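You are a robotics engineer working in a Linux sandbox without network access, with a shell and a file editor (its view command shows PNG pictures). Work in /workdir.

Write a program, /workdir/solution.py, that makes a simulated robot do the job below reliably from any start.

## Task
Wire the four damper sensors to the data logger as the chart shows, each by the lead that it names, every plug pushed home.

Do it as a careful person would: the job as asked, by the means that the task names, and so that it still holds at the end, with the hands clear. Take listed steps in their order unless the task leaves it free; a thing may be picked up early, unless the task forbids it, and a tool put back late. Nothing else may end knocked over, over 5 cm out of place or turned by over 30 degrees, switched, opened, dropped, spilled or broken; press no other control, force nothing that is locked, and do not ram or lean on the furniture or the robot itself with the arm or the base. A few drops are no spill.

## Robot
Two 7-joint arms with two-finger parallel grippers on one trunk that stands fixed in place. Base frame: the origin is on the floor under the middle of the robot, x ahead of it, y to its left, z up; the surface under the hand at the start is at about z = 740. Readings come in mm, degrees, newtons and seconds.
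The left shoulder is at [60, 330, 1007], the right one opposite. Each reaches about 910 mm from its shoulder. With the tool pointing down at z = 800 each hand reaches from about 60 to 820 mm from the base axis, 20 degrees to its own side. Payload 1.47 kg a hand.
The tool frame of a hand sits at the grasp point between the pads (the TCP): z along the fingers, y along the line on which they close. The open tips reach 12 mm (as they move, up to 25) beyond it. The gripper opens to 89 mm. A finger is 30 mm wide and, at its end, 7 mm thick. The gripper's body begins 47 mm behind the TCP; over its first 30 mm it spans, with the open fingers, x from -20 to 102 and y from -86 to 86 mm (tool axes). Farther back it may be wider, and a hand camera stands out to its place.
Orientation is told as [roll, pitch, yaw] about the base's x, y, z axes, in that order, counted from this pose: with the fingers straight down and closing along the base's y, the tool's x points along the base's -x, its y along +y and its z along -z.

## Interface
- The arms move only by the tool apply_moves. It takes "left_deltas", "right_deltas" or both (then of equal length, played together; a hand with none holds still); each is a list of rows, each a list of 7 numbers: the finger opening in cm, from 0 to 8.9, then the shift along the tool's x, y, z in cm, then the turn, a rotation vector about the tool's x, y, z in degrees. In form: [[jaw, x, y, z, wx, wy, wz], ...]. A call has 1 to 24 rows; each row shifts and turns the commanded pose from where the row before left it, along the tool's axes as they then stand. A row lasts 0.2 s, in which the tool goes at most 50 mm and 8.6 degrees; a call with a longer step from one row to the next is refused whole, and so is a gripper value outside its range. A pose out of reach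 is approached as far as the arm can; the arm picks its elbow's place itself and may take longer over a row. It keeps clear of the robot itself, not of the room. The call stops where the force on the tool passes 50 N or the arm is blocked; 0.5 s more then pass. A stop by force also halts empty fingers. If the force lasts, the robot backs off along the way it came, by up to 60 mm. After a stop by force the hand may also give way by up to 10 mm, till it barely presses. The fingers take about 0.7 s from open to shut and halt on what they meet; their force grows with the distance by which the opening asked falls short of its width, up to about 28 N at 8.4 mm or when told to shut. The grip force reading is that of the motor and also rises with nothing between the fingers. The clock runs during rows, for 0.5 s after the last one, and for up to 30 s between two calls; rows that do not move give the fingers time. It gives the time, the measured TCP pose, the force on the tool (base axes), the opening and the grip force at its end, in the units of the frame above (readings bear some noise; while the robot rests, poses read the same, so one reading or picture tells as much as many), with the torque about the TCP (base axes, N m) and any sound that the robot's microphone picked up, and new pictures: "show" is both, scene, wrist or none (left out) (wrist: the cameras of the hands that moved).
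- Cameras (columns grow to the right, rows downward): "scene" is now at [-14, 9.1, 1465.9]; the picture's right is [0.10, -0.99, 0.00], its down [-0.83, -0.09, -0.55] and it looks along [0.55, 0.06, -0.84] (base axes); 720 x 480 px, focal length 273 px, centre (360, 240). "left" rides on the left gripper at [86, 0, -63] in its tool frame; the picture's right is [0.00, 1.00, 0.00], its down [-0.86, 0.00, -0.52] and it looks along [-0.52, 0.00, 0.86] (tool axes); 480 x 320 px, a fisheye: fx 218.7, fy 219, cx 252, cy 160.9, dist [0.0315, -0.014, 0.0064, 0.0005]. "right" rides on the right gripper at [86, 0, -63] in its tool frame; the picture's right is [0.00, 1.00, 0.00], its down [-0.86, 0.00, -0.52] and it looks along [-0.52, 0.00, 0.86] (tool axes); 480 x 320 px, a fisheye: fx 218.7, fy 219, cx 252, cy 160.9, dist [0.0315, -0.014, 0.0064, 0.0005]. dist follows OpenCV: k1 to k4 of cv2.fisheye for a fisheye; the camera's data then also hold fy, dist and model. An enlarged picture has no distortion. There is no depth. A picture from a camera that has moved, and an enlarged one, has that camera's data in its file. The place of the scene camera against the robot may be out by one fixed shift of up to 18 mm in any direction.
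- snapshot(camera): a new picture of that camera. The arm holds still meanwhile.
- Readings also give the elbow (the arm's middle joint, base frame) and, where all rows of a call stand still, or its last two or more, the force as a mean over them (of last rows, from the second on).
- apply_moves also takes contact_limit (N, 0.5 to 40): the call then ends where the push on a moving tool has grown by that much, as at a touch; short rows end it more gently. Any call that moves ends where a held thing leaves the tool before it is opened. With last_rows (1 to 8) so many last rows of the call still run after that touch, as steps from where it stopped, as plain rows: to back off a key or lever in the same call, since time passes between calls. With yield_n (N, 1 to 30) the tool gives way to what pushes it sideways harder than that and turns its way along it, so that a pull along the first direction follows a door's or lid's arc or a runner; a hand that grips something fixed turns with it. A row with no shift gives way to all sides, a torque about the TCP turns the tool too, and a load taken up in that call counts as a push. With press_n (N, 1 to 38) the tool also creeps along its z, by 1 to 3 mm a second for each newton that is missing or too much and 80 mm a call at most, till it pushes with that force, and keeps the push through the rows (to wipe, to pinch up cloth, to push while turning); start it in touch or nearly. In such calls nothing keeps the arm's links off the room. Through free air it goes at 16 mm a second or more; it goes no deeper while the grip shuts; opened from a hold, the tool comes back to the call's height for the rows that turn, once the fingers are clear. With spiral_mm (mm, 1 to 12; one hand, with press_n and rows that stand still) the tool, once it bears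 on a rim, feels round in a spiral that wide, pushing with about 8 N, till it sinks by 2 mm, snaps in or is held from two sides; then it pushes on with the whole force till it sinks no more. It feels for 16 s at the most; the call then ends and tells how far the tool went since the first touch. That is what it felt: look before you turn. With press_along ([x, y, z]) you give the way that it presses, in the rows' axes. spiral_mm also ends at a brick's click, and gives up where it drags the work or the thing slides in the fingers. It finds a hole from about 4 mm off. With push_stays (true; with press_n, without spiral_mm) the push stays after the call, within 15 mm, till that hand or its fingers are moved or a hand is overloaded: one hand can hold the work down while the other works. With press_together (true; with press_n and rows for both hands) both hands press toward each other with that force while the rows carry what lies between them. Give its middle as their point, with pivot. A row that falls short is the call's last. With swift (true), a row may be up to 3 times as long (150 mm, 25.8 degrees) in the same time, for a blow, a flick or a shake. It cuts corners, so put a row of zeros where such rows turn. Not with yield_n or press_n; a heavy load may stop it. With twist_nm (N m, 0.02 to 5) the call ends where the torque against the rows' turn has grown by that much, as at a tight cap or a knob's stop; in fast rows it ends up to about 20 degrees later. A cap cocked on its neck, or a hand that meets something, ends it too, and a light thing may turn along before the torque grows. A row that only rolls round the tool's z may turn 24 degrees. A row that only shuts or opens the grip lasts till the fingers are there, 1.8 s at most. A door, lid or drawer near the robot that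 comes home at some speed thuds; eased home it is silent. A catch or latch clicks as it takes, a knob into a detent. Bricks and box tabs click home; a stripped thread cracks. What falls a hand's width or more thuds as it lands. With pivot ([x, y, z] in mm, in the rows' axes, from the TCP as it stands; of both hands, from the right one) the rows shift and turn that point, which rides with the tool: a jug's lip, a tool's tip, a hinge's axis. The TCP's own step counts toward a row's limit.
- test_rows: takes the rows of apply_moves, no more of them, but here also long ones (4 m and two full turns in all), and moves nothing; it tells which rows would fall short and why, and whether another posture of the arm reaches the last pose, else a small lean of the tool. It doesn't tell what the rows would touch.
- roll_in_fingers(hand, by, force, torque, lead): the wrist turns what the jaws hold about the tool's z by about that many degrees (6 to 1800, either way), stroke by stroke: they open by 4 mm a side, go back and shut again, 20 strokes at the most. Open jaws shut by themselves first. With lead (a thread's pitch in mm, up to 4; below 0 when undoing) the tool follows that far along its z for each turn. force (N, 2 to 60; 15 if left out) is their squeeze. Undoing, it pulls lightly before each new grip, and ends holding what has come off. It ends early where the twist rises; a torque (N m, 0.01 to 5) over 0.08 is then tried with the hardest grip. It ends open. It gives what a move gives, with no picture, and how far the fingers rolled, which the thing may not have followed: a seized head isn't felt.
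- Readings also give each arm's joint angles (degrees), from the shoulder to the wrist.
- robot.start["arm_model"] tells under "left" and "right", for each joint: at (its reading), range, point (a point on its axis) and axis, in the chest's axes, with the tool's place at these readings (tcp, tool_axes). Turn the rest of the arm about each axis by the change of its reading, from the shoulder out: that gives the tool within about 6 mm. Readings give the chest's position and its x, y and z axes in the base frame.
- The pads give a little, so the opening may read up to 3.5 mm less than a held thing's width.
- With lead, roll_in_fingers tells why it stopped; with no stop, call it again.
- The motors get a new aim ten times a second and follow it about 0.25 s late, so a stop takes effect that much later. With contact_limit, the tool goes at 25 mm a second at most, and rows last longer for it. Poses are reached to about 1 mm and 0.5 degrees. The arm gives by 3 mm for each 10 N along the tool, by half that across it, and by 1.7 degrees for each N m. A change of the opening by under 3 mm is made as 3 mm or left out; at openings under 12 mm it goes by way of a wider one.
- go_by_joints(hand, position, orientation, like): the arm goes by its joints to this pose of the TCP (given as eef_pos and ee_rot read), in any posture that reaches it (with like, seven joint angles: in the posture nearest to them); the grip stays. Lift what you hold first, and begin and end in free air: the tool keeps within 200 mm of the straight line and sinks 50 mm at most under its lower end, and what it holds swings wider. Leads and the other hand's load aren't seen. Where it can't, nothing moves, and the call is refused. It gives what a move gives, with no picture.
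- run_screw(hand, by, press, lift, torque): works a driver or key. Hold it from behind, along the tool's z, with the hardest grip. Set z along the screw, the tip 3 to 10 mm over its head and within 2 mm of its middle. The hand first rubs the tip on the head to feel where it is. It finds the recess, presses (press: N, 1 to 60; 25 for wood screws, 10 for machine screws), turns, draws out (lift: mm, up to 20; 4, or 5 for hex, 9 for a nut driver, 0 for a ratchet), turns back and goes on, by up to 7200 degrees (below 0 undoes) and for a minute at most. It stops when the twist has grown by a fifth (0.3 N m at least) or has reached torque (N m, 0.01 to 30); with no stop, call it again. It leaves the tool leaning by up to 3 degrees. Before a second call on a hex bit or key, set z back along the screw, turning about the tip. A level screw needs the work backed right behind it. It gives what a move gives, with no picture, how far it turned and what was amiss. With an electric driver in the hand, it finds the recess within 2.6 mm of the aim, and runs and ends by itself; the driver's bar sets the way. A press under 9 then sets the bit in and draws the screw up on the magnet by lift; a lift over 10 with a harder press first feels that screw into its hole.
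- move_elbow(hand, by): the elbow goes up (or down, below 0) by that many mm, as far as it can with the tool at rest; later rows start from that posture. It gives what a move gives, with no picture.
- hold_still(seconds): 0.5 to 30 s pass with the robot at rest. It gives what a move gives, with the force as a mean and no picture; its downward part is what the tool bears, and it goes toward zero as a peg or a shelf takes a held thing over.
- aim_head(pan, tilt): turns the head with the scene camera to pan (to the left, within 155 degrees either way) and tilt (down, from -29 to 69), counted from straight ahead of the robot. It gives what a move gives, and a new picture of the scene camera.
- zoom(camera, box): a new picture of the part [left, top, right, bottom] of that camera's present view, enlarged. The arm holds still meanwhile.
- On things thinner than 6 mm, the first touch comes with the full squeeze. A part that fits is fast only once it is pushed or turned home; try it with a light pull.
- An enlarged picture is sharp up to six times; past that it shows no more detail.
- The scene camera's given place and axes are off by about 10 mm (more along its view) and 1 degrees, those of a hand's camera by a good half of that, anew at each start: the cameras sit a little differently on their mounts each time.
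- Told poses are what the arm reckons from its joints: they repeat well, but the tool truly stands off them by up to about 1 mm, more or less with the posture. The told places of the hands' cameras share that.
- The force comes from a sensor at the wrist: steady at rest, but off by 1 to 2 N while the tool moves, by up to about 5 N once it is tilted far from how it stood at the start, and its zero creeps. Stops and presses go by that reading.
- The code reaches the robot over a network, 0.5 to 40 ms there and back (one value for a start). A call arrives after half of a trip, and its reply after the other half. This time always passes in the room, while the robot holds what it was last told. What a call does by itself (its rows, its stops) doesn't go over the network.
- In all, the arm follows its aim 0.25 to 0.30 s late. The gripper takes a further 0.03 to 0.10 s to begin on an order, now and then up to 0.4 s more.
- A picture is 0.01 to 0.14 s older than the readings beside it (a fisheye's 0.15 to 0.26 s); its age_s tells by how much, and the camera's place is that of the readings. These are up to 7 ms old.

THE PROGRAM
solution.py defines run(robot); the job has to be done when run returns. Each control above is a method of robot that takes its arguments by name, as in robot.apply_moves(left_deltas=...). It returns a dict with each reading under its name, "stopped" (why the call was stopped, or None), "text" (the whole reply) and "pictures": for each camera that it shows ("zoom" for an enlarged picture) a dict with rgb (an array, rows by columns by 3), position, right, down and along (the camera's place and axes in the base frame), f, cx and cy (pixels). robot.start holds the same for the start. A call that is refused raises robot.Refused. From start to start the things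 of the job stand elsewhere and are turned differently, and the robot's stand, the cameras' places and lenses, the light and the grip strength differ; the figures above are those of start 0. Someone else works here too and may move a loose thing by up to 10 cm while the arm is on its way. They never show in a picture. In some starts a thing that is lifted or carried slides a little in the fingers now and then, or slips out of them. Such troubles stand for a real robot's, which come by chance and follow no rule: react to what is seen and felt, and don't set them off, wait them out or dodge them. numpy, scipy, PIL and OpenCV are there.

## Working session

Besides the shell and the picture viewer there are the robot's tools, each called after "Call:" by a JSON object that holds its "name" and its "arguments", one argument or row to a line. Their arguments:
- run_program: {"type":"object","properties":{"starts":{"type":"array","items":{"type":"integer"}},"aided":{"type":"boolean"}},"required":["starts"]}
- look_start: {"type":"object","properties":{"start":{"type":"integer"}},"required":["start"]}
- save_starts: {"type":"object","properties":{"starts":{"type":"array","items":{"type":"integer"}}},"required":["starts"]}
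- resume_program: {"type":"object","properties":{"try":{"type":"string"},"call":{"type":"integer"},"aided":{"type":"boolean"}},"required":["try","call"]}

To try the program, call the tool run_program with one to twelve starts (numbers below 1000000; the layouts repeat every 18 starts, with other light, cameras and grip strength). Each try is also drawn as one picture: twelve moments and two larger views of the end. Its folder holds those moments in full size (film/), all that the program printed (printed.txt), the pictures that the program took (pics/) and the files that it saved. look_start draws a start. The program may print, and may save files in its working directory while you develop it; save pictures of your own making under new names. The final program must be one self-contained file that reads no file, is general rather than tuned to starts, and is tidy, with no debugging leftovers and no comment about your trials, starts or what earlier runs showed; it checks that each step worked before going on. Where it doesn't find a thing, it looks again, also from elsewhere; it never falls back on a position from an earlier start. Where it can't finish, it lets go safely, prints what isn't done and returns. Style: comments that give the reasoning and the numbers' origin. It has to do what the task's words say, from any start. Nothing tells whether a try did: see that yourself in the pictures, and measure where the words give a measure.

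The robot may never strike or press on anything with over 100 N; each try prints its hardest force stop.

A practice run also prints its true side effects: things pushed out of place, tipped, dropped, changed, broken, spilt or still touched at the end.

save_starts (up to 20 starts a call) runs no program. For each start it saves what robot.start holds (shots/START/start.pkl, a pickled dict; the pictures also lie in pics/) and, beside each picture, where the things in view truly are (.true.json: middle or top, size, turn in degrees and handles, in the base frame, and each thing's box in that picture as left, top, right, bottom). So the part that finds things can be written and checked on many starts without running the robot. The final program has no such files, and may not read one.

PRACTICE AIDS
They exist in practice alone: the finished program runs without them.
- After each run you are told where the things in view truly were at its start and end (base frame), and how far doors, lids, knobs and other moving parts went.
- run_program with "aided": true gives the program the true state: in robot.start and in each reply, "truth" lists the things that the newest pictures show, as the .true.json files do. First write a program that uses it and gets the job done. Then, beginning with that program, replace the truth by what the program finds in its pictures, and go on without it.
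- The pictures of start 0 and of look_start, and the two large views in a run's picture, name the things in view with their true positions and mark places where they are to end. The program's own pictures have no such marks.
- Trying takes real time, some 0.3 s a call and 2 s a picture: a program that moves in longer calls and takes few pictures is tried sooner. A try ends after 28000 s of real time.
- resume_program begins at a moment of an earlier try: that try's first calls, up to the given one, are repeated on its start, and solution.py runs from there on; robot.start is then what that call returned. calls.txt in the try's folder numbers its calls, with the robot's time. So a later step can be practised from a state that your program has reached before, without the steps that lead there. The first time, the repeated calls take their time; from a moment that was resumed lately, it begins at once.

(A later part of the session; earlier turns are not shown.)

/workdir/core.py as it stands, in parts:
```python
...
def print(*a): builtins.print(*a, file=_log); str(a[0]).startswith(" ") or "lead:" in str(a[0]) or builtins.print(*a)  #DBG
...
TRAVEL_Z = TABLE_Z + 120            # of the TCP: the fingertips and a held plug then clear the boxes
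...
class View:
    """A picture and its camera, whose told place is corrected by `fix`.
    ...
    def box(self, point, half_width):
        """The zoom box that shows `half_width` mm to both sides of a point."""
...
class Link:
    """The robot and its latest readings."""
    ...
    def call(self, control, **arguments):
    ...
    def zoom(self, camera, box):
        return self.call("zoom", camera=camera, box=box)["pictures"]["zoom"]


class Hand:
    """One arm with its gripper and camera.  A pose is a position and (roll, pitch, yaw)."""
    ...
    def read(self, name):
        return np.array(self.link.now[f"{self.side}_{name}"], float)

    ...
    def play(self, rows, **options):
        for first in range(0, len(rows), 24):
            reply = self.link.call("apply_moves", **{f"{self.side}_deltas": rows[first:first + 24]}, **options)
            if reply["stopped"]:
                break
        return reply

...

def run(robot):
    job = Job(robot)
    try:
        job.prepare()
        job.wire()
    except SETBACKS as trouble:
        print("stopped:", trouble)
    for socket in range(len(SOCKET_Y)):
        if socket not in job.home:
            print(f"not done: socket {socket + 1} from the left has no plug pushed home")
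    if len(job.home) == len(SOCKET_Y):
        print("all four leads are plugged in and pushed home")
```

View /workdir/v/end025.png

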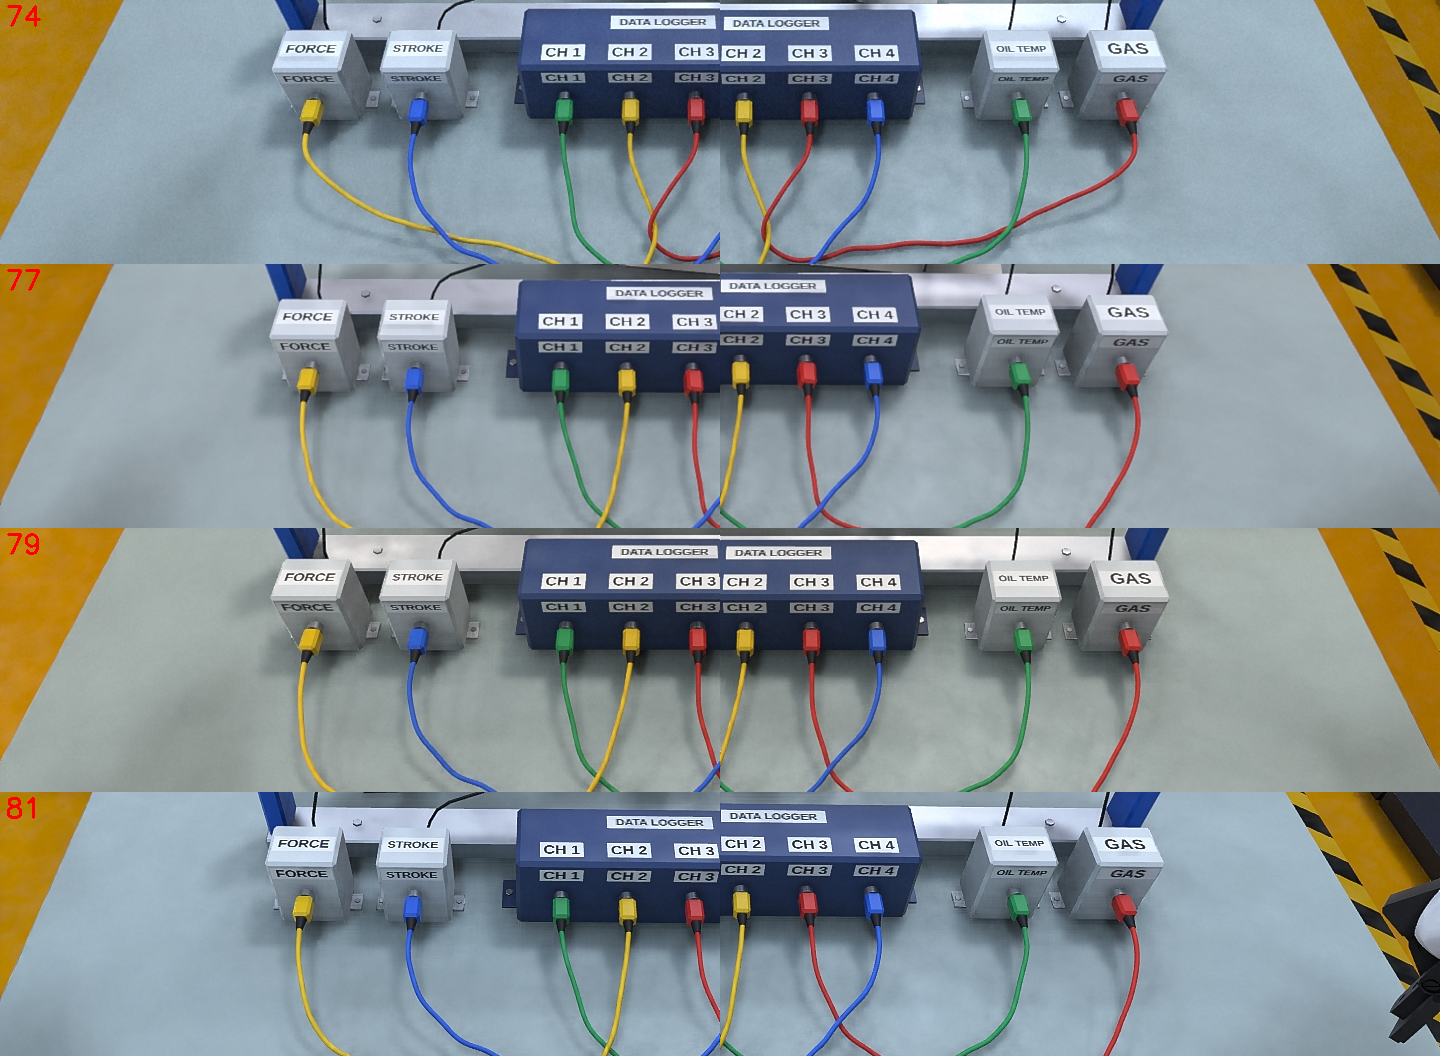

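Call:
{"name": "run_program", "arguments": {
  "starts": [84,85,86,87,88,89,1000,20011,300022,4033,50044,600055]
}}

```text
start 84: the program ran to its end; ended at 441 s after 379 calls; force stops 0; side effects: none; picture: runs/026_start84/film.png
truly, at the start (base frame, mm): yellow lead middle [540.0, 91.0, 744.0]; yellow plug middle [531.0, 360.0, 747.0], turned -118.0 degrees; yellow plug middle [546.0, -178.0, 747.0], turned -63.0 degrees; blue lead middle [376.0, 123.0, 744.0]; blue plug middle [394.0, 383.0, 747.0], turned -96.0 degrees; blue plug middle [363.0, -139.0, 747.0], turned -108.0 degrees; green lead middle [516.0, -17.0, 743.0]; green plug middle [465.0, 246.0, 747.0], turned -86.0 degrees; green plug middle [532.0, -286.0, 747.0], turned -75.0 degrees; red lead middle [391.0, 82.0, 743.0]; red plug middle [347.0, 345.0, 747.0], turned -77.0 degrees; red plug middle [429.0, -184.0, 747.0], turned -87.0 degrees; wiring chart middle [811.0, 83.0, 923.0], turned -94.0 degrees
truly, at the end (base frame, mm): yellow lead middle [437.0, 149.0, 761.0]; yellow plug middle [543.0, 330.0, 785.0], turned -90.0 degrees; yellow plug middle [543.0, 31.0, 785.0], turned -94.0 degrees; blue lead middle [425.0, 68.0, 761.0]; blue plug middle [543.0, 230.0, 785.0], turned 3.0 degrees; blue plug middle [543.0, -93.0, 786.0], turned 10.0 degrees; green lead middle [427.0, -68.0, 758.0]; green plug middle [543.0, 93.0, 785.0], turned 34.0 degrees; green plug middle [543.0, -230.0, 785.0], turned -12.0 degrees; red lead middle [443.0, -138.0, 768.0]; red plug middle [543.0, -31.0, 785.0], turned 57.0 degrees; red plug middle [543.0, -330.0, 785.0], turned 57.0 degrees
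yellow lead: sockets 1 (sensor) and 4 (logger), counted from the left
blue lead: sockets 2 (sensor) and 6 (logger), counted from the left
green lead: sockets 7 (sensor) and 3 (logger), counted from the left
red lead: sockets 8 (sensor) and 5 (logger), counted from the left
all four leads are plugged in and pushed home

start 85: the program ran to its end; ended at 351 s after 317 calls; force stops 0; side effects: none; picture: runs/026_start85/film.png
truly, at the start (base frame, mm): yellow lead middle [374.0, -135.0, 743.0]; yellow plug middle [371.0, 135.0, 747.0], turned -99.0 degrees; yellow plug middle [377.0, -404.0, 747.0], turned -82.0 degrees; blue lead middle [296.0, 47.0, 743.0]; blue plug middle [347.0, 312.0, 747.0], turned -97.0 degrees; blue plug middle [245.0, -218.0, 747.0], turned -107.0 degrees; green lead middle [395.0, -54.0, 744.0]; green plug middle [418.0, 213.0, 748.0], turned -102.0 degrees; green plug middle [393.0, -323.0, 747.0], turned -84.0 degrees; red lead middle [402.0, 122.0, 743.0]; red plug middle [380.0, 391.0, 747.0], turned -69.0 degrees; red plug middle [422.0, -147.0, 747.0], turned -84.0 degrees; wiring chart middle [730.0, -88.0, 923.0], turned -81.0 degrees
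truly, at the end (base frame, mm): yellow lead middle [366.0, 129.0, 777.0]; yellow plug middle [442.0, 329.0, 785.0], turned 95.0 degrees; yellow plug middle [443.0, 32.0, 785.0], turned 161.0 degrees; blue lead middle [325.0, 69.0, 761.0]; blue plug middle [443.0, 230.0, 785.0], turned 27.0 degrees; blue plug middle [443.0, -93.0, 785.0], turned -165.0 degrees; green lead middle [354.0, -33.0, 767.0]; green plug middle [443.0, 93.0, 785.0], turned 28.0 degrees; green plug middle [443.0, -230.0, 785.0], turned 100.0 degrees; red lead middle [365.0, -126.0, 772.0]; red plug middle [443.0, -31.0, 785.0], turned 91.0 degrees; red plug middle [443.0, -330.0, 785.0], turned 61.0 degrees
yellow lead: sockets 1 (sensor) and 4 (logger), counted from the left
blue lead: sockets 2 (sensor) and 6 (logger), counted from the left
green lead: sockets 7 (sensor) and 3 (logger), counted from the left
red lead: sockets 8 (sensor) and 5 (logger), counted from the left
all four leads are plugged in and pushed home

start 86: the program ran to its end; ended at 391 s after 338 calls; force stops 0; side effects: none; picture: runs/026_start86/film.png
truly, at the start (base frame, mm): yellow lead middle [529.0, 90.0, 744.0]; yellow plug middle [523.0, 358.0, 747.0], turned -115.0 degrees; yellow plug middle [532.0, -176.0, 747.0], turned -148.0 degrees; blue lead middle [422.0, 89.0, 743.0]; blue plug middle [465.0, 356.0, 747.0], turned -94.0 degrees; blue plug middle [380.0, -177.0, 747.0], turned -107.0 degrees; green lead middle [518.0, -74.0, 745.0]; green plug middle [545.0, 193.0, 748.0], turned -95.0 degrees; green plug middle [496.0, -342.0, 747.0], turned -45.0 degrees; red lead middle [420.0, -124.0, 743.0]; red plug middle [418.0, 146.0, 748.0], turned -87.0 degrees; red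 plug middle [420.0, -393.0, 747.0], turned -89.0 degrees
truly, at the end (base frame, mm): yellow lead middle [449.0, 134.0, 762.0]; yellow plug middle [543.0, 330.0, 785.0], turned 46.0 degrees; yellow plug middle [543.0, 31.0, 785.0], turned 29.0 degrees; blue lead middle [425.0, 69.0, 761.0]; blue plug middle [543.0, 230.0, 785.0], turned 40.0 degrees; blue plug middle [543.0, -93.0, 785.0], turned 50.0 degrees; green lead middle [441.0, -47.0, 760.0]; green plug middle [542.0, 94.0, 785.0], turned 11.0 degrees; green plug middle [543.0, -230.0, 785.0], turned 82.0 degrees; red lead middle [437.0, -147.0, 759.0]; red plug middle [543.0, -31.0, 785.0], turned 43.0 degrees; red plug middle [543.0, -330.0, 785.0], turned -78.0 degrees
yellow lead: sockets 1 (sensor) and 4 (logger), counted from the left
blue lead: sockets 2 (sensor) and 6 (logger), counted from the left
green lead: sockets 7 (sensor) and 3 (logger), counted from the left
red lead: sockets 8 (sensor) and 5 (logger), counted from the left
all four leads are plugged in and pushed home

start 87: the program ran to its end; ended at 366 s after 328 calls; force stops 0; side effects: none; picture: runs/026_start87/film.png
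truly, at the start (base frame, mm): yellow lead middle [376.0, 62.0, 746.0]; yellow plug middle [396.0, 325.0, 747.0], turned -102.0 degrees; yellow plug middle [432.0, -178.0, 748.0], turned -48.0 degrees; blue lead middle [349.0, -148.0, 743.0]; blue plug middle [369.0, 121.0, 747.0], turned 86.0 degrees; blue plug middle [329.0, -417.0, 747.0], turned -91.0 degrees; green lead middle [386.0, -108.0, 745.0]; green plug middle [407.0, 145.0, 748.0], turned -119.0 degrees; green plug middle [438.0, -369.0, 747.0], turned -26.0 degrees; red lead middle [315.0, -60.0, 743.0]; red plug middle [331.0, 209.0, 747.0], turned -89.0 degrees; red plug middle [299.0, -329.0, 747.0], turned -94.0 degrees; wiring chart middle [761.0, 28.0, 923.0], turned -89.0 degrees
truly, at the end (base frame, mm): yellow lead middle [322.0, 124.0, 758.0]; yellow plug middle [443.0, 280.0, 785.0], turned 72.0 degrees; yellow plug middle [443.0, -19.0, 785.0], turned -168.0 degrees; blue lead middle [325.0, 16.0, 760.0]; blue plug middle [443.0, 180.0, 786.0], turned -164.0 degrees; blue plug middle [443.0, -143.0, 784.0], turned 173.0 degrees; green lead middle [327.0, -116.0, 759.0]; green plug middle [443.0, 43.0, 785.0], turned -153.0 degrees; green plug middle [443.0, -280.0, 785.0], turned 157.0 degrees; red lead middle [321.0, -231.0, 759.0]; red plug middle [443.0, -81.0, 785.0], turned 18.0 degrees; red plug middle [443.0, -380.0, 785.0], turned 81.0 degrees
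yellow lead: sockets 1 (sensor) and 4 (logger), counted from the left
blue lead: sockets 2 (sensor) and 6 (logger), counted from the left
green lead: sockets 7 (sensor) and 3 (logger), counted from the left
red lead: sockets 8 (sensor) and 5 (logger), counted from the left
all four leads are plugged in and pushed home

start 88: the program ran to its end; ended at 386 s after 341 calls; force stops 0; side effects: none; picture: runs/026_start88/film.png
truly, at the start (base frame, mm): yellow lead middle [394.0, -223.0, 744.0]; yellow plug middle [334.0, 40.0, 748.0], turned -74.0 degrees; yellow plug middle [435.0, -489.0, 747.0], turned -18.0 degrees; blue lead middle [366.0, -92.0, 743.0]; blue plug middle [358.0, 178.0, 747.0], turned -39.0 degrees; blue plug middle [367.0, -362.0, 747.0], turned -120.0 degrees; green lead middle [394.0, 0.0, 743.0]; green plug middle [359.0, 267.0, 747.0], turned -89.0 degrees; green plug middle [428.0, -267.0, 747.0], turned -72.0 degrees; red lead middle [281.0, -158.0, 743.0]; red plug middle [293.0, 111.0, 747.0], turned -89.0 degrees; red plug middle [269.0, -428.0, 747.0], turned -93.0 degrees; wiring chart middle [750.0, -112.0, 923.0], turned -91.0 degrees
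truly, at the end (base frame, mm): yellow lead middle [325.0, 65.0, 760.0]; yellow plug middle [443.0, 230.0, 785.0], turned -90.0 degrees; yellow plug middle [443.0, -69.0, 785.0], turned 96.0 degrees; blue lead middle [326.0, -35.0, 760.0]; blue plug middle [443.0, 130.0, 785.0], turned 113.0 degrees; blue plug middle [443.0, -193.0, 785.0], turned 160.0 degrees; green lead middle [328.0, -166.0, 758.0]; green plug middle [443.0, -7.0, 785.0], turned -18.0 degrees; green plug middle [443.0, -330.0, 785.0], turned 92.0 degrees; red lead middle [321.0, -279.0, 761.0]; red plug middle [443.0, -131.0, 785.0], turned -24.0 degrees; red plug middle [443.0, -430.0, 785.0], turned -106.0 degrees
yellow lead: sockets 1 (sensor) and 4 (logger), counted from the left
blue lead: sockets 2 (sensor) and 6 (logger), counted from the left
green lead: sockets 7 (sensor) and 3 (logger), counted from the left
red lead: sockets 8 (sensor) and 5 (logger), counted from the left
trying again: something lies in the way of the red plug
trying again: something lies in the way of the red plug
all four leads are plugged in and pushed home

start 89: the program ran to its end; ended at 335 s after 301 calls; force stops 0; side effects: none; picture: runs/026_start89/film.png
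truly, at the start (base frame, mm): yellow lead middle [504.0, -93.0, 743.0]; yellow plug middle [511.0, 177.0, 747.0], turned -101.0 degrees; yellow plug middle [498.0, -362.0, 747.0], turned -85.0 degrees; blue lead middle [401.0, -36.0, 743.0]; blue plug middle [389.0, 234.0, 747.0], turned -84.0 degrees; blue plug middle [412.0, -305.0, 747.0], turned -94.0 degrees; green lead middle [561.0, -41.0, 743.0]; green plug middle [585.0, 228.0, 747.0], turned -105.0 degrees; green plug middle [537.0, -310.0, 747.0], turned -84.0 degrees; red lead middle [461.0, 26.0, 743.0]; red plug middle [459.0, 295.0, 747.0], turned -86.0 degrees; red plug middle [464.0, -244.0, 747.0], turned -90.0 degrees
truly, at the end (base frame, mm): yellow lead middle [474.0, 121.0, 758.0]; yellow plug middle [593.0, 280.0, 785.0], turned 117.0 degrees; yellow plug middle [593.0, -19.0, 785.0], turned 120.0 degrees; blue lead middle [475.0, 21.0, 763.0]; blue plug middle [593.0, 180.0, 785.0], turned -128.0 degrees; blue plug middle [593.0, -143.0, 785.0], turned -172.0 degrees; green lead middle [476.0, -117.0, 758.0]; green plug middle [592.0, 43.0, 784.0], turned 15.0 degrees; green plug middle [593.0, -280.0, 785.0], turned 99.0 degrees; red lead middle [470.0, -227.0, 759.0]; red plug middle [593.0, -81.0, 784.0], turned -4.0 degrees; red plug middle [593.0, -380.0, 785.0], turned 122.0 degrees
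yellow lead: sockets 1 (sensor) and 4 (logger), counted from the left
blue lead: sockets 2 (sensor) and 6 (logger), counted from the left
green lead: sockets 7 (sensor) and 3 (logger), counted from the left
red lead: sockets 8 (sensor) and 5 (logger), counted from the left
all four leads are plugged in and pushed home

start 1000: the program ran to its end; ended at 356 s after 317 calls; force stops 0; side effects: none; picture: runs/026_start1000/film.png
truly, at the start (base frame, mm): yellow lead middle [350.0, 98.0, 743.0]; yellow plug middle [360.0, 368.0, 747.0], turned -135.0 degrees; yellow plug middle [347.0, -172.0, 748.0], turned -85.0 degrees; blue lead middle [369.0, 14.0, 743.0]; blue plug middle [422.0, 278.0, 747.0], turned -90.0 degrees; blue plug middle [317.0, -250.0, 747.0], turned -91.0 degrees; green lead middle [417.0, 205.0, 743.0]; green plug middle [402.0, 475.0, 747.0], turned -97.0 degrees; green plug middle [433.0, -64.0, 747.0], turned -75.0 degrees; red lead middle [271.0, 40.0, 743.0]; red plug middle [283.0, 309.0, 747.0], turned -88.0 degrees; red plug middle [260.0, -230.0, 747.0], turned -93.0 degrees; wiring chart middle [701.0, -20.0, 923.0], turned -91.0 degrees
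truly, at the end (base frame, mm): yellow lead middle [322.0, 276.0, 761.0]; yellow plug middle [443.0, 430.0, 785.0], turned 79.0 degrees; yellow plug middle [443.0, 131.0, 785.0], turned 158.0 degrees; blue lead middle [330.0, 148.0, 764.0]; blue plug middle [443.0, 330.0, 785.0], turned -90.0 degrees; blue plug middle [443.0, 7.0, 785.0], turned 161.0 degrees; green lead middle [335.0, 55.0, 762.0]; green plug middle [443.0, 193.0, 785.0], turned 70.0 degrees; green plug middle [443.0, -129.0, 785.0], turned -91.0 degrees; red lead middle [320.0, -77.0, 762.0]; red plug middle [443.0, 69.0, 785.0], turned 67.0 degrees; red plug middle [443.0, -230.0, 785.0], turned -56.0 degrees
yellow lead: sockets 1 (sensor) and 4 (logger), counted from the left
blue lead: sockets 2 (sensor) and 6 (logger), counted from the left
green lead: sockets 7 (sensor) and 3 (logger), counted from the left
red lead: sockets 8 (sensor) and 5 (logger), counted from the left
all four leads are plugged in and pushed home

start 20011: the program ran to its end; ended at 426 s after 361 calls; force stops 2, the hardest at 72 N; side effects: none; picture: runs/026_start20011/film.png
truly, at the start (base frame, mm): yellow lead middle [374.0, -135.0, 743.0]; yellow plug middle [371.0, 135.0, 747.0], turned -99.0 degrees; yellow plug middle [378.0, -404.0, 747.0], turned -82.0 degrees; blue lead middle [296.0, 47.0, 743.0]; blue plug middle [347.0, 312.0, 747.0], turned -97.0 degrees; blue plug middle [245.0, -218.0, 747.0], turned -107.0 degrees; green lead middle [395.0, -54.0, 744.0]; green plug middle [418.0, 213.0, 748.0], turned -102.0 degrees; green plug middle [393.0, -323.0, 747.0], turned -84.0 degrees; red lead middle [402.0, 123.0, 743.0]; red plug middle [380.0, 392.0, 747.0],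 turned -69.0 degrees; red plug middle [422.0, -146.0, 747.0], turned -84.0 degrees; wiring chart middle [730.0, -88.0, 923.0], turned -81.0 degrees
truly, at the end (base frame, mm): yellow lead middle [373.0, 164.0, 767.0]; yellow plug middle [443.0, 330.0, 785.0], turned 90.0 degrees; yellow plug middle [443.0, 31.0, 785.0], turned 134.0 degrees; blue lead middle [327.0, 69.0, 757.0]; blue plug middle [443.0, 230.0, 785.0], turned -44.0 degrees; blue plug middle [443.0, -93.0, 785.0], turned 69.0 degrees; green lead middle [382.0, -60.0, 754.0]; green plug middle [443.0, 93.0, 785.0], turned 90.0 degrees; green plug middle [443.0, -229.0, 784.0], turned 179.0 degrees; red lead middle [371.0, -121.0, 775.0]; red plug middle [442.0, -30.0, 784.0], turned 10.0 degrees; red plug middle [442.0, -329.0, 784.0], turned -80.0 degrees
yellow lead: sockets 1 (sensor) and 4 (logger), counted from the left
blue lead: sockets 2 (sensor) and 6 (logger), counted from the left
green lead: sockets 7 (sensor) and 3 (logger), counted from the left
red lead: sockets 8 (sensor) and 5 (logger), counted from the left
trying again: the left hand was stopped: stopped in row 9 (left hand): the force on the tool passed its limit at 72 N (the readings are from after the stop); the commanded pose is now the measured one
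trying again: the left hand was stopped: stopped in row 9 (left hand): the force on the tool passed its limit at 67 N (the readings are from after the stop); the commanded pose is now the measured one
all four leads are plugged in and pushed home

start 300022: the program ran to its end; ended at 388 s after 347 calls; force stops 0; side effects: none; picture: runs/026_start300022/film.png
truly, at the start (base frame, mm): yellow lead middle [394.0, -223.0, 744.0]; yellow plug middle [334.0, 40.0, 748.0], turned -74.0 degrees; yellow plug middle [435.0, -489.0, 747.0], turned -18.0 degrees; blue lead middle [366.0, -92.0, 743.0]; blue plug middle [358.0, 178.0, 747.0], turned -39.0 degrees; blue plug middle [367.0, -362.0, 747.0], turned -120.0 degrees; green lead middle [394.0, 0.0, 743.0]; green plug middle [359.0, 267.0, 747.0], turned -89.0 degrees; green plug middle [428.0, -267.0, 747.0], turned -72.0 degrees; red lead middle [281.0, -158.0, 743.0]; red plug middle [293.0, 111.0, 747.0], turned -89.0 degrees; red plug middle [269.0, -428.0, 747.0], turned -93.0 degrees; wiring chart middle [750.0, -112.0, 923.0], turned -91.0 degrees
truly, at the end (base frame, mm): yellow lead middle [329.0, 55.0, 763.0]; yellow plug middle [443.0, 230.0, 785.0], turned -90.0 degrees; yellow plug middle [443.0, -69.0, 785.0], turned 99.0 degrees; blue lead middle [325.0, -25.0, 761.0]; blue plug middle [443.0, 130.0, 785.0], turned -25.0 degrees; blue plug middle [443.0, -193.0, 785.0], turned 135.0 degrees; green lead middle [328.0, -166.0, 759.0]; green plug middle [443.0, -7.0, 785.0], turned 8.0 degrees; green plug middle [443.0, -330.0, 785.0], turned 104.0 degrees; red lead middle [321.0, -278.0, 760.0]; red plug middle [443.0, -131.0, 785.0], turned 2.0 degrees; red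 plug middle [443.0, -430.0, 785.0], turned -174.0 degrees
yellow lead: sockets 1 (sensor) and 4 (logger), counted from the left
blue lead: sockets 2 (sensor) and 6 (logger), counted from the left
green lead: sockets 7 (sensor) and 3 (logger), counted from the left
red lead: sockets 8 (sensor) and 5 (logger), counted from the left
trying again: something lies in the way of the red plug
trying again: the green plug has shifted too far in the fingers
all four leads are plugged in and pushed home

start 4033: the program ran to its end; ended at 355 s after 318 calls; force stops 0; side effects: none; picture: runs/026_start4033/film.png
truly, at the start (base frame, mm): yellow lead middle [454.0, -79.0, 743.0]; yellow plug middle [469.0, 191.0, 748.0], turned -96.0 degrees; yellow plug middle [446.0, -349.0, 747.0], turned -21.0 degrees; blue lead middle [483.0, 70.0, 744.0]; blue plug middle [414.0, 331.0, 747.0], turned -50.0 degrees; blue plug middle [537.0, -191.0, 747.0], turned -98.0 degrees; green lead middle [503.0, -117.0, 743.0]; green plug middle [527.0, 150.0, 747.0], turned -97.0 degrees; green plug middle [484.0, -384.0, 747.0], turned -87.0 degrees; red lead middle [397.0, -87.0, 743.0]; red plug middle [403.0, 182.0, 747.0], turned -87.0 degrees; red plug middle [391.0, -357.0, 747.0], turned -92.0 degrees; wiring chart middle [832.0, -60.0, 923.0], turned -83.0 degrees
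truly, at the end (base frame, mm): yellow lead middle [425.0, 120.0, 758.0]; yellow plug middle [542.0, 280.0, 785.0], turned -161.0 degrees; yellow plug middle [543.0, -19.0, 785.0], turned 118.0 degrees; blue lead middle [425.0, 21.0, 761.0]; blue plug middle [543.0, 180.0, 785.0], turned 83.0 degrees; blue plug middle [543.0, -143.0, 785.0], turned 121.0 degrees; green lead middle [428.0, -117.0, 758.0]; green plug middle [543.0, 43.0, 785.0], turned -30.0 degrees; green plug middle [543.0, -280.0, 785.0], turned -162.0 degrees; red lead middle [421.0, -229.0, 760.0]; red plug middle [543.0, -81.0, 785.0], turned 72.0 degrees; red plug middle [543.0, -380.0, 785.0], turned -74.0 degrees
yellow lead: sockets 1 (sensor) and 4 (logger), counted from the left
blue lead: sockets 2 (sensor) and 6 (logger), counted from the left
green lead: sockets 7 (sensor) and 3 (logger), counted from the left
red lead: sockets 8 (sensor) and 5 (logger), counted from the left
all four leads are plugged in and pushed home

start 50044: the program ran to its end; ended at 423 s after 348 calls; force stops 0; side effects: none; picture: runs/026_start50044/film.png
truly, at the start (base frame, mm): yellow lead middle [533.0, -78.0, 744.0]; yellow plug middle [488.0, 186.0, 747.0], turned -54.0 degrees; yellow plug middle [583.0, -341.0, 747.0], turned -81.0 degrees; blue lead middle [543.0, -83.0, 743.0]; blue plug middle [582.0, 182.0, 748.0], turned -98.0 degrees; blue plug middle [527.0, -350.0, 747.0], turned -93.0 degrees; green lead middle [575.0, 94.0, 743.0]; green plug middle [583.0, 362.0, 747.0], turned -100.0 degrees; green plug middle [560.0, -174.0, 747.0], turned -103.0 degrees; red lead middle [525.0, 13.0, 743.0]; red plug middle [520.0, 277.0, 747.0], turned -80.0 degrees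; red plug middle [511.0, -252.0, 747.0], turned -96.0 degrees
truly, at the end (base frame, mm): yellow lead middle [498.0, 184.0, 771.0]; yellow plug middle [592.0, 380.0, 786.0], turned 92.0 degrees; yellow plug middle [593.0, 81.0, 785.0], turned 179.0 degrees; blue lead middle [482.0, 122.0, 762.0]; blue plug middle [593.0, 280.0, 785.0], turned 150.0 degrees; blue plug middle [593.0, -43.0, 785.0], turned 108.0 degrees; green lead middle [493.0, 14.0, 761.0]; green plug middle [593.0, 143.0, 785.0], turned 36.0 degrees; green plug middle [593.0, -180.0, 785.0], turned -91.0 degrees; red lead middle [492.0, -96.0, 761.0]; red plug middle [593.0, 19.0, 785.0], turned 179.0 degrees; red plug middle [593.0, -280.0, 785.0], turned 119.0 degrees
yellow lead: sockets 1 (sensor) and 4 (logger), counted from the left
blue lead: sockets 2 (sensor) and 6 (logger), counted from the left
green lead: sockets 7 (sensor) and 3 (logger), counted from the left
red lead: sockets 8 (sensor) and 5 (logger), counted from the left
all four leads are plugged in and pushed home

start 600055: the program ran to its end; ended at 332 s after 303 calls; force stops 0; side effects: none; picture: runs/026_start600055/film.png
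truly, at the start (base frame, mm): yellow lead middle [456.0, 120.0, 743.0]; yellow plug middle [430.0, 389.0, 747.0], turned -112.0 degrees; yellow plug middle [478.0, -148.0, 747.0], turned -81.0 degrees; blue lead middle [292.0, -59.0, 743.0]; blue plug middle [286.0, 211.0, 747.0], turned -85.0 degrees; blue plug middle [298.0, -328.0, 747.0], turned -95.0 degrees; green lead middle [414.0, -45.0, 743.0]; green plug middle [415.0, 225.0, 747.0], turned -102.0 degrees; green plug middle [399.0, -314.0, 747.0], turned -81.0 degrees; red lead middle [344.0, 63.0, 743.0]; red plug middle [315.0, 332.0, 747.0], turned -79.0 degrees; red plug middle [373.0, -205.0, 747.0], turned -85.0 degrees; wiring chart middle [783.0, -3.0, 923.0], turned -92.0 degrees
truly, at the end (base frame, mm): yellow lead middle [372.0, 178.0, 758.0]; yellow plug middle [493.0, 330.0, 785.0], turned -79.0 degrees; yellow plug middle [493.0, 31.0, 785.0], turned 179.0 degrees; blue lead middle [374.0, 67.0, 762.0]; blue plug middle [493.0, 230.0, 785.0], turned 63.0 degrees; blue plug middle [493.0, -93.0, 785.0], turned 148.0 degrees; green lead middle [378.0, -68.0, 758.0]; green plug middle [493.0, 93.0, 785.0], turned 7.0 degrees; green plug middle [493.0, -230.0, 785.0], turned 141.0 degrees; red lead middle [371.0, -176.0, 759.0]; red plug middle [493.0, -31.0, 785.0], turned 22.0 degrees; red plug middle [493.0, -330.0, 785.0], turned 149.0 degrees
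yellow lead: sockets 1 (sensor) and 4 (logger), counted from the left
blue lead: sockets 2 (sensor) and 6 (logger), counted from the left
green lead: sockets 7 (sensor) and 3 (logger), counted from the left
red lead: sockets 8 (sensor) and 5 (logger), counted from the left
all four leads are plugged in and pushed home
```

```bash
cd /workdir; R=runs/026_start20011; head -5 $R/calls.txt | cut -c1-250; grep -n -i "stop" $R/calls.txt | cut -c1-260 | head -40; ls $R/film
```

```text
1 0.1 s snapshot
2 0.1 s snapshot
3 2.6 s apply_moves
4 4.6 s apply_moves
5 5.7 s aim_head
00_0s.png
01_29s.png
02_54s.png
03_70s.png
04_95s.png
05_118s.png
06_152s.png
07_191s.png
08_238s.png
09_279s.png
10_350s.png
11_426s.png
```

View /workdir/runs/026_start20011/film.png

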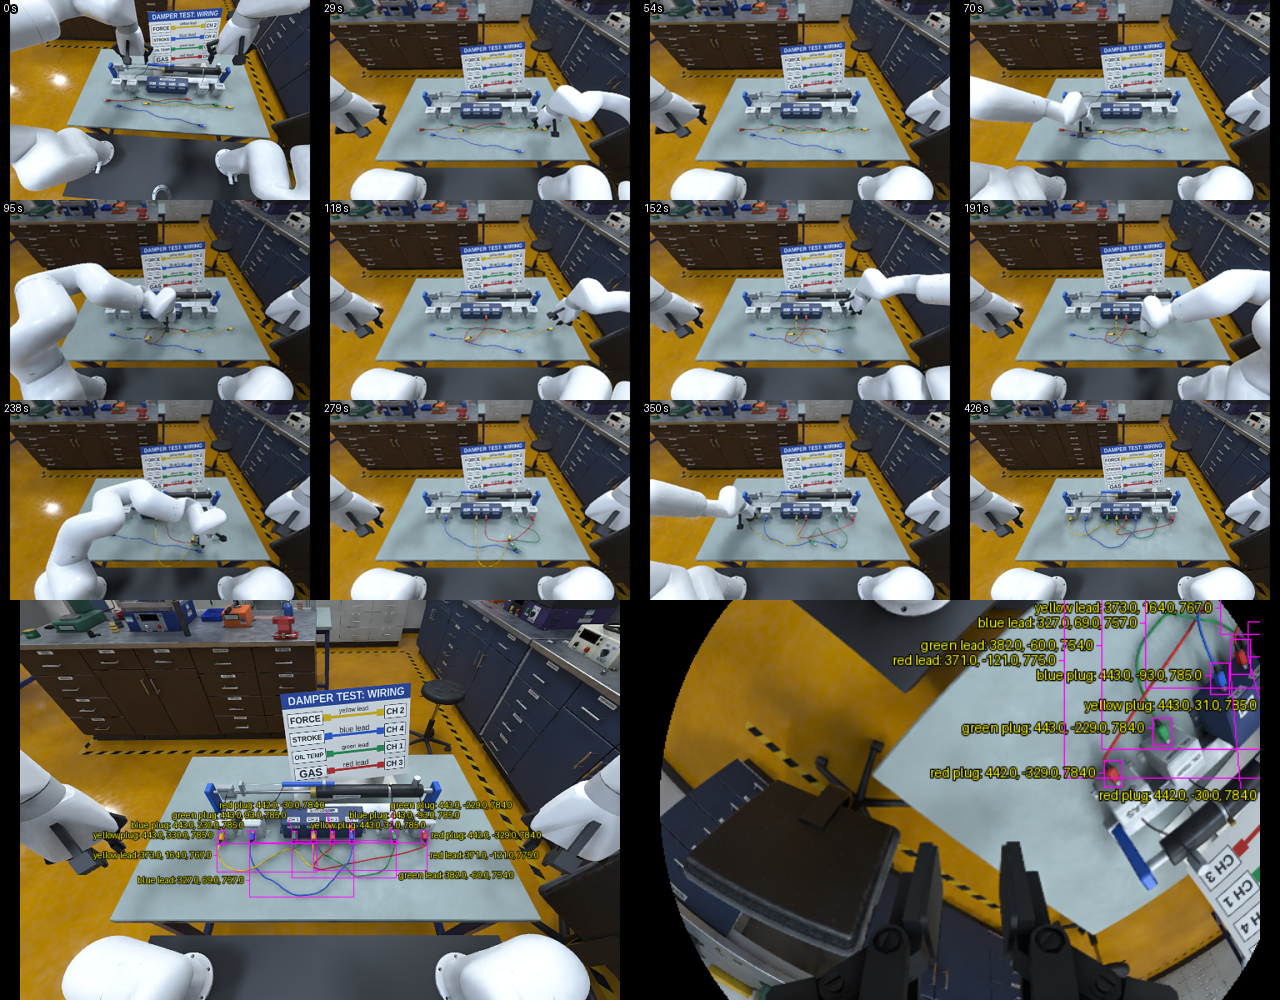

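```bash
cd /workdir; R=runs/026_start20011; awk '$2>195 && $2<365' $R/calls.txt | awk '{printf "%s:%s:%s  ", $1,$2,substr($4,1,5)}'; echo; ls $R/pics | grep png | tr '\n' ' ' | cut -c1-3000; cat $R/pics/$(ls $R/pics | grep json | sed -n 50p) | head -c 600
```

```text
168:197.1:apply  169:198.7:apply  170:200.3:apply  171:201.1:apply  172:201.1:zoom  173:202.5:apply  174:203.5:apply  175:204.2:apply  176:205.0:apply  177:205.7:apply  178:206.5:apply  179:207.3:apply  180:208.1:apply  181:208.9:apply  182:210.0:apply  183:210.0:zoom  184:211.4:apply  185:213.9:apply  186:214.0:zoom  187:214.0:zoom  188:215.7:test_  189:218.9:apply  190:218.9:zoom  191:220.4:apply  192:220.4:zoom  193:221.6:test_  194:222.7:apply  195:224.7:apply  196:225.7:apply  197:227.4:apply  198:227.4:zoom  199:231.2:apply  200:234.8:apply  201:235.8:apply  202:238.0:apply  203:238.9:apply  204:243.3:apply  205:243.3:zoom  206:243.3:zoom  207:245.0:test_  208:247.2:apply  209:247.2:zoom  210:248.6:apply  211:248.7:zoom  212:249.6:test_  213:250.8:apply  214:252.8:apply  215:253.7:apply  216:255.5:apply  217:255.5:zoom  218:258.5:apply  219:260.1:apply  220:261.7:apply  221:262.5:apply  222:262.5:zoom  223:263.7:apply  224:264.6:apply  225:265.6:apply  226:266.3:apply  227:267.1:apply  228:267.8:apply  229:268.6:apply  230:269.3:apply  231:270.1:apply  232:270.8:apply  233:271.6:apply  234:272.8:apply  235:272.8:zoom  236:274.2:apply  237:277.0:apply  238:277.0:zoom  239:277.1:zoom  240:278.9:test_  241:282.3:apply  242:282.3:zoom  243:284.1:apply  244:284.1:zoom  245:285.5:test_  246:286.7:apply  247:288.6:apply  248:289.6:apply  249:291.4:apply  250:291.4:zoom  251:295.0:apply  252:298.6:apply  253:299.6:apply  254:301.9:apply  255:302.8:apply  256:307.3:apply  257:307.4:zoom  258:307.4:zoom  259:308.9:test_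  260:308.9:test_  261:308.9:test_  262:309.0:test_  263:314.3:apply  264:317.1:apply  265:317.1:zoom  266:318.7:apply  267:318.8:zoom  268:320.0:test_  269:321.5:apply  270:323.5:apply  271:324.4:apply  272:326.2:apply  273:326.2:zoom  274:332.0:apply  275:335.9:apply  276:336.9:apply  277:338.4:apply  278:340.0:apply  279:340.8:apply  280:340.8:zoom  281:342.1:apply  282:343.0:apply  283:344.0:apply  284:344.7:apply  285:345.5:apply  286:346.2:apply  287:347.0:apply  288:347.8:apply  289:348.5:apply  290:349.2:apply  291:350.4:apply  292:350.4:zoom  293:351.7:apply  294:354.2:apply  295:354.3:zoom  296:354.3:zoom  297:355.5:test_  298:358.6:apply  299:358.6:zoom  300:360.1:apply  301:360.1:zoom  302:361.1:test_  303:362.3:apply  304:364.3:apply  
000_left.png 000_right.png 000_scene.png 001_left.png 002_right.png 005_scene.png 006_zoom.png 007_zoom.png 008_zoom.png 009_zoom.png 010_zoom.png 013_zoom.png 015_zoom.png 017_zoom.png 019_zoom.png 023_zoom.png 025_zoom.png 027_zoom.png 030_zoom.png 032_zoom.png 033_zoom.png 036_zoom.png 038_zoom.png 046_zoom.png 048_zoom.png 051_zoom.png 052_zoom.png 054_zoom.png 057_zoom.png 065_zoom.png 067_zoom.png 070_zoom.png 071_zoom.png 074_zoom.png 077_zoom.png 084_zoom.png 090_zoom.png 104_zoom.png 108_zoom.png 109_zoom.png 112_zoom.png 114_zoom.png 121_zoom.png 127_zoom.png 142_zoom.png 145_zoom.png 146_zoom.png 150_zoom.png 152_zoom.png 159_zoom.png 164_zoom.png 176_zoom.png 180_zoom.png 181_zoom.png 184_zoom.png 186_zoom.png 193_zoom.png 199_zoom.png 210_zoom.png 214_zoom.png 215_zoom.png 218_zoom.png 220_zoom.png 227_zoom.png 235_zoom.png 236_zoom.png 239_zoom.png 241_zoom.png 248_zoom.png 253_zoom.png 267_zoom.png 270_zoom.png 271_zoom.png 275_zoom.png 277_zoom.png 283_zoom.png 291_zoom.png 292_zoom.png 300_zoom.png 302_zoom.png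 308_zoom.png 316_zoom.png 329_zoom.png 332_zoom.png 333_zoom.png 336_zoom.png 338_zoom.png 344_zoom.png 350_zoom.png 362_zoom.png 365_zoom.png 366_zoom.png 370_zoom.png 372_zoom.png 378_zoom.png 383_zoom.png 396_zoom.png 400_zoom.png 401_zoom.png 
{"position": [379.5, -230.8, 922.5], "right": [0.9889, 0.1487, 0.0005], "down": [0.127, -0.8465, 0.517], "along": [0.0772, -0.5111, -0.8561], "f": 705.6, "cx": 253.9, "cy": -36.0, "age_s": 0.193}
```

```bash
cd /workdir; python3 - <<'EOF'
import cv2,numpy as np
R='runs/026_start20011/pics/'
def L(n,w=480,h=320):
    i=cv2.resize(cv2.imread(R+f'{n:03d}_zoom.png'),(w,h),interpolation=cv2.INTER_AREA); cv2.putText(i,str(n),(5,25),0,0.8,(0,0,255),2); return i
rows=[[215,236,271],[292,333,401],[220,227,283]]
cv2.imwrite('v/snag.png',np.vstack([np.hstack([L(n) for n in r]) for r in rows]))
EOF
```

```text
(no output)
```

View /workdir/v/snag.png

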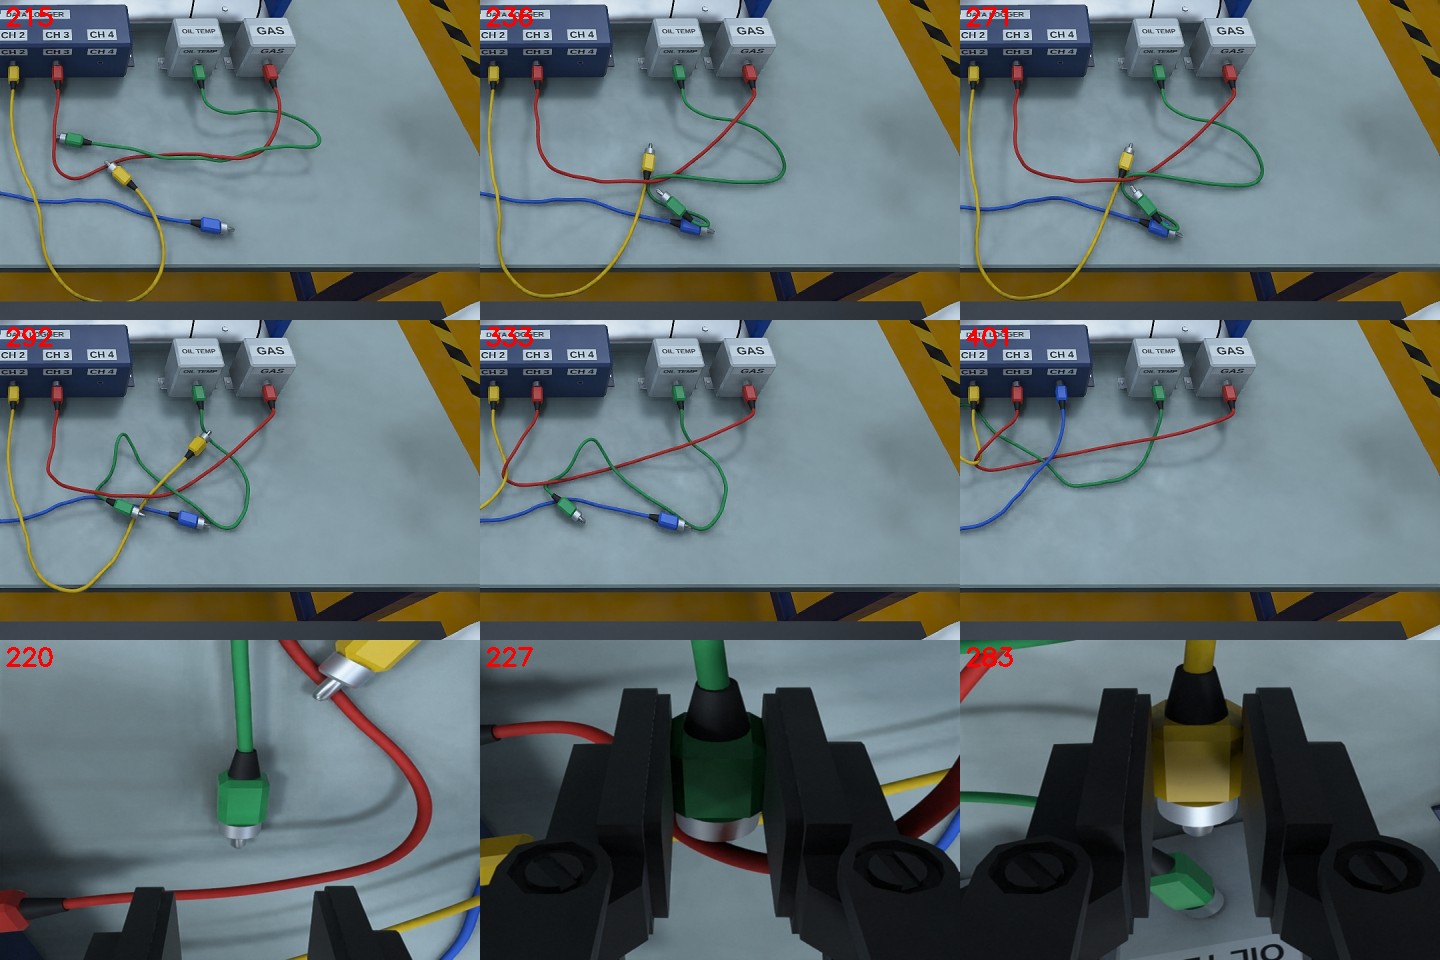

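```bash
cd /workdir; cp solution.py final_025.py; cat harness.py; cat > /tmp/h.py <<'EOF'

def run(robot):
    link = Link(robot)
    hand = Hand(link, "left")
    hand.jaw = 0.0
    print("pose", hand.position, hand.angles, hand.read("contact_force"), hand.read("gripper_width"))
    def shot(name):
        pic = link.call("snapshot", camera="scene")["pictures"]["scene"]
        v = View(pic)
        z = link.zoom("scene", v.box(hand.position * [1, 1, 0] + [0, -60, 790], 330))
        cv2.imwrite(name + "_s.png", z["rgb"][..., ::-1])
        cv2.imwrite(name + "_h.png", link.call("snapshot", camera="left")["pictures"]["left"]["rgb"][..., ::-1])
    shot("a0")
    goal = (np.array([400.0, GOAL_Y, TRAVEL_Z]), (0, 0, 0))
    rows = hand.rows([goal], 30)
    for k, row in enumerate(rows):
        r = hand.play([row], contact_limit=15)
        print("row", k, hand.position, hand.angles, hand.read("contact_force"), r["stopped"])
        if k in (4, 7) or r["stopped"]:
            shot("a%d" % (k + 1))
        if r["stopped"]:
            break
EOF
python3 - <<'EOF'
s=open('/workdir/core.py').read()
s=s[:s.index('\ndef run(robot):')]
open('/workdir/solution.py','w').write(s+"\nGOAL_Y=93\n"+open('/tmp/h.py').read())
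EOF
```

```text
"""harness.py runs/X 'entered list' 'home list' [extra code]: solution.py = core + a run() that takes its state from a log"""
import re,sys
d=sys.argv[1]; t=open(d+'/log.txt').read()
num=lambda s:[float(v) for v in s.split()]
L=num(re.search(r'left fix \[(.*?)\]',t)[1]); R=num(re.search(r'right fix \[(.*?)\]',t)[1])
m=re.search(r'rig \[(.*?)\] (\S+) \S+ scene fix \[(.*?)\]',t)
src=open('core.py').read()
src+=f'''

def run(robot):
    job = Job(robot)
    job.hands[0].fix, job.hands[1].fix = np.array({L}), np.array({R})
    for hand in job.hands: hand.park()
    mid, left = np.array({num(m[1])}), heading({m[2]} + 90)
    job.rig = Rig(mid + 330 * left, mid - 330 * left)
    job.scene_fix = np.array({num(m[3])})
    job.scene = View(job.link.call("aim_head", pan=0, tilt=50)["pictures"]["scene"], job.scene_fix)
    job.colour_of = {{0: "yellow", 3: "yellow", 1: "blue", 5: "blue", 6: "green", 2: "green", 7: "red", 4: "red"}}
    job.entered = set({sys.argv[2]}); job.home = dict.fromkeys({sys.argv[3]})
    job.mouths = {{k: (job.hands[k > 3], job.rig.sockets[k] + 1.5 * X - 0.8 * Z) for k in job.entered}}
'''+(sys.argv[4] if len(sys.argv)>4 else '')+'''
    job.wire()
    print("home", sorted(job.home))
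'''
open('solution.py','w').write(src)
```

Call:
{"name": "resume_program", "arguments": {
  "try": "026_start20011",
  "call": 198,
  "aided": true
}}

```text
start 20011: the program ran to its end; ended at 235 s after 16 calls; force stops 0; side effects: dl green lead a is still touched; dl red lead is still touched; picture: runs/027_start20011/film.png
truly, at the start (base frame, mm): yellow lead middle [374.0, -135.0, 743.0]; yellow plug middle [371.0, 135.0, 747.0], turned -99.0 degrees; yellow plug middle [378.0, -404.0, 747.0], turned -82.0 degrees; blue lead middle [296.0, 47.0, 743.0]; blue plug middle [347.0, 312.0, 747.0], turned -97.0 degrees; blue plug middle [245.0, -218.0, 747.0], turned -107.0 degrees; green lead middle [395.0, -54.0, 744.0]; green plug middle [418.0, 213.0, 748.0], turned -102.0 degrees; green plug middle [393.0, -323.0, 747.0], turned -84.0 degrees; red lead middle [402.0, 123.0, 743.0]; red plug middle [380.0, 392.0, 747.0], turned -69.0 degrees; red plug middle [422.0, -146.0, 747.0], turned -84.0 degrees; wiring chart middle [730.0, -88.0, 923.0], turned -81.0 degrees
truly, at the end (base frame, mm): yellow lead middle [254.0, -37.0, 752.0]; yellow plug middle [311.0, -198.0, 748.0], turned 57.0 degrees; yellow plug middle [443.0, 31.0, 785.0], turned 179.0 degrees; blue lead middle [296.0, 47.0, 743.0]; blue plug middle [347.0, 312.0, 747.0], turned -91.0 degrees; blue plug middle [245.0, -218.0, 747.0], turned 83.0 degrees; green lead middle [349.0, -179.0, 800.0]; green plug middle [385.0, 16.0, 841.0], turned -130.0 degrees; green plug middle [443.0, -230.0, 785.0], turned 162.0 degrees; red lead middle [386.0, -109.0, 821.0]; red plug middle [442.0, -30.0, 786.0], turned 167.0 degrees; red plug middle [442.0, -328.0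, 785.0], turned -154.0 degrees; wiring chart middle [730.0, -88.0, 923.0], turned -81.0 degrees
pose [357.9 -51.7 861.2] [ 0.2  5.1 76.4] [-0.4  0.5 -1. ] 15.1
row 0 [362.1 -37.9 860.2] [ 0.3  4.6 69. ] [-0.4  0.6 -0.5] None
row 1 [367.1 -23.2 860.1] [ 0.   4.3 61.3] [-0.4  0.1 -1.2] None
row 2 [371.1  -9.  860.3] [ 0.2  3.7 53.5] [-0.5 -1.3 -2.1] None
row 3 [375.3   3.8 859.6] [-0.1  3.5 46. ] [ 0.1 -4.8 -3.4] None
row 4 [379.   13.1 859.2] [-0.8  3.1 38.3] [  1.8 -14.9  -7.3] None
row 5 [380.3  13.1 859.4] [-1.9  2.9 32.2] [  1.2 -11.6  -5.8] stopped in row 1 (left hand): the force on the tool changed by as much as was asked; the commanded pose now lies on the row's line, as far along as the tool got
```

```bash
cd /workdir; ls runs/027_start20011; python3 - <<'EOF'
import cv2,numpy as np
R='runs/027_start20011/'
def L(n,w=660,h=440):
    i=cv2.resize(cv2.imread(R+n+'.png'),(w,h),interpolation=cv2.INTER_CUBIC); cv2.putText(i,n,(5,25),0,0.8,(0,0,255),2); return i
cv2.imwrite('v/snag2.png',np.vstack([np.hstack([L(a+'_s'),L(a+'_h')]) for a in ('a0','a6')]))
EOF
```

```text
a0_h.png
a0_s.png
a5_h.png
a5_s.png
a6_h.png
a6_s.png
calls.txt
film
film.png
log.txt
pics
printed.txt
solution.py
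```

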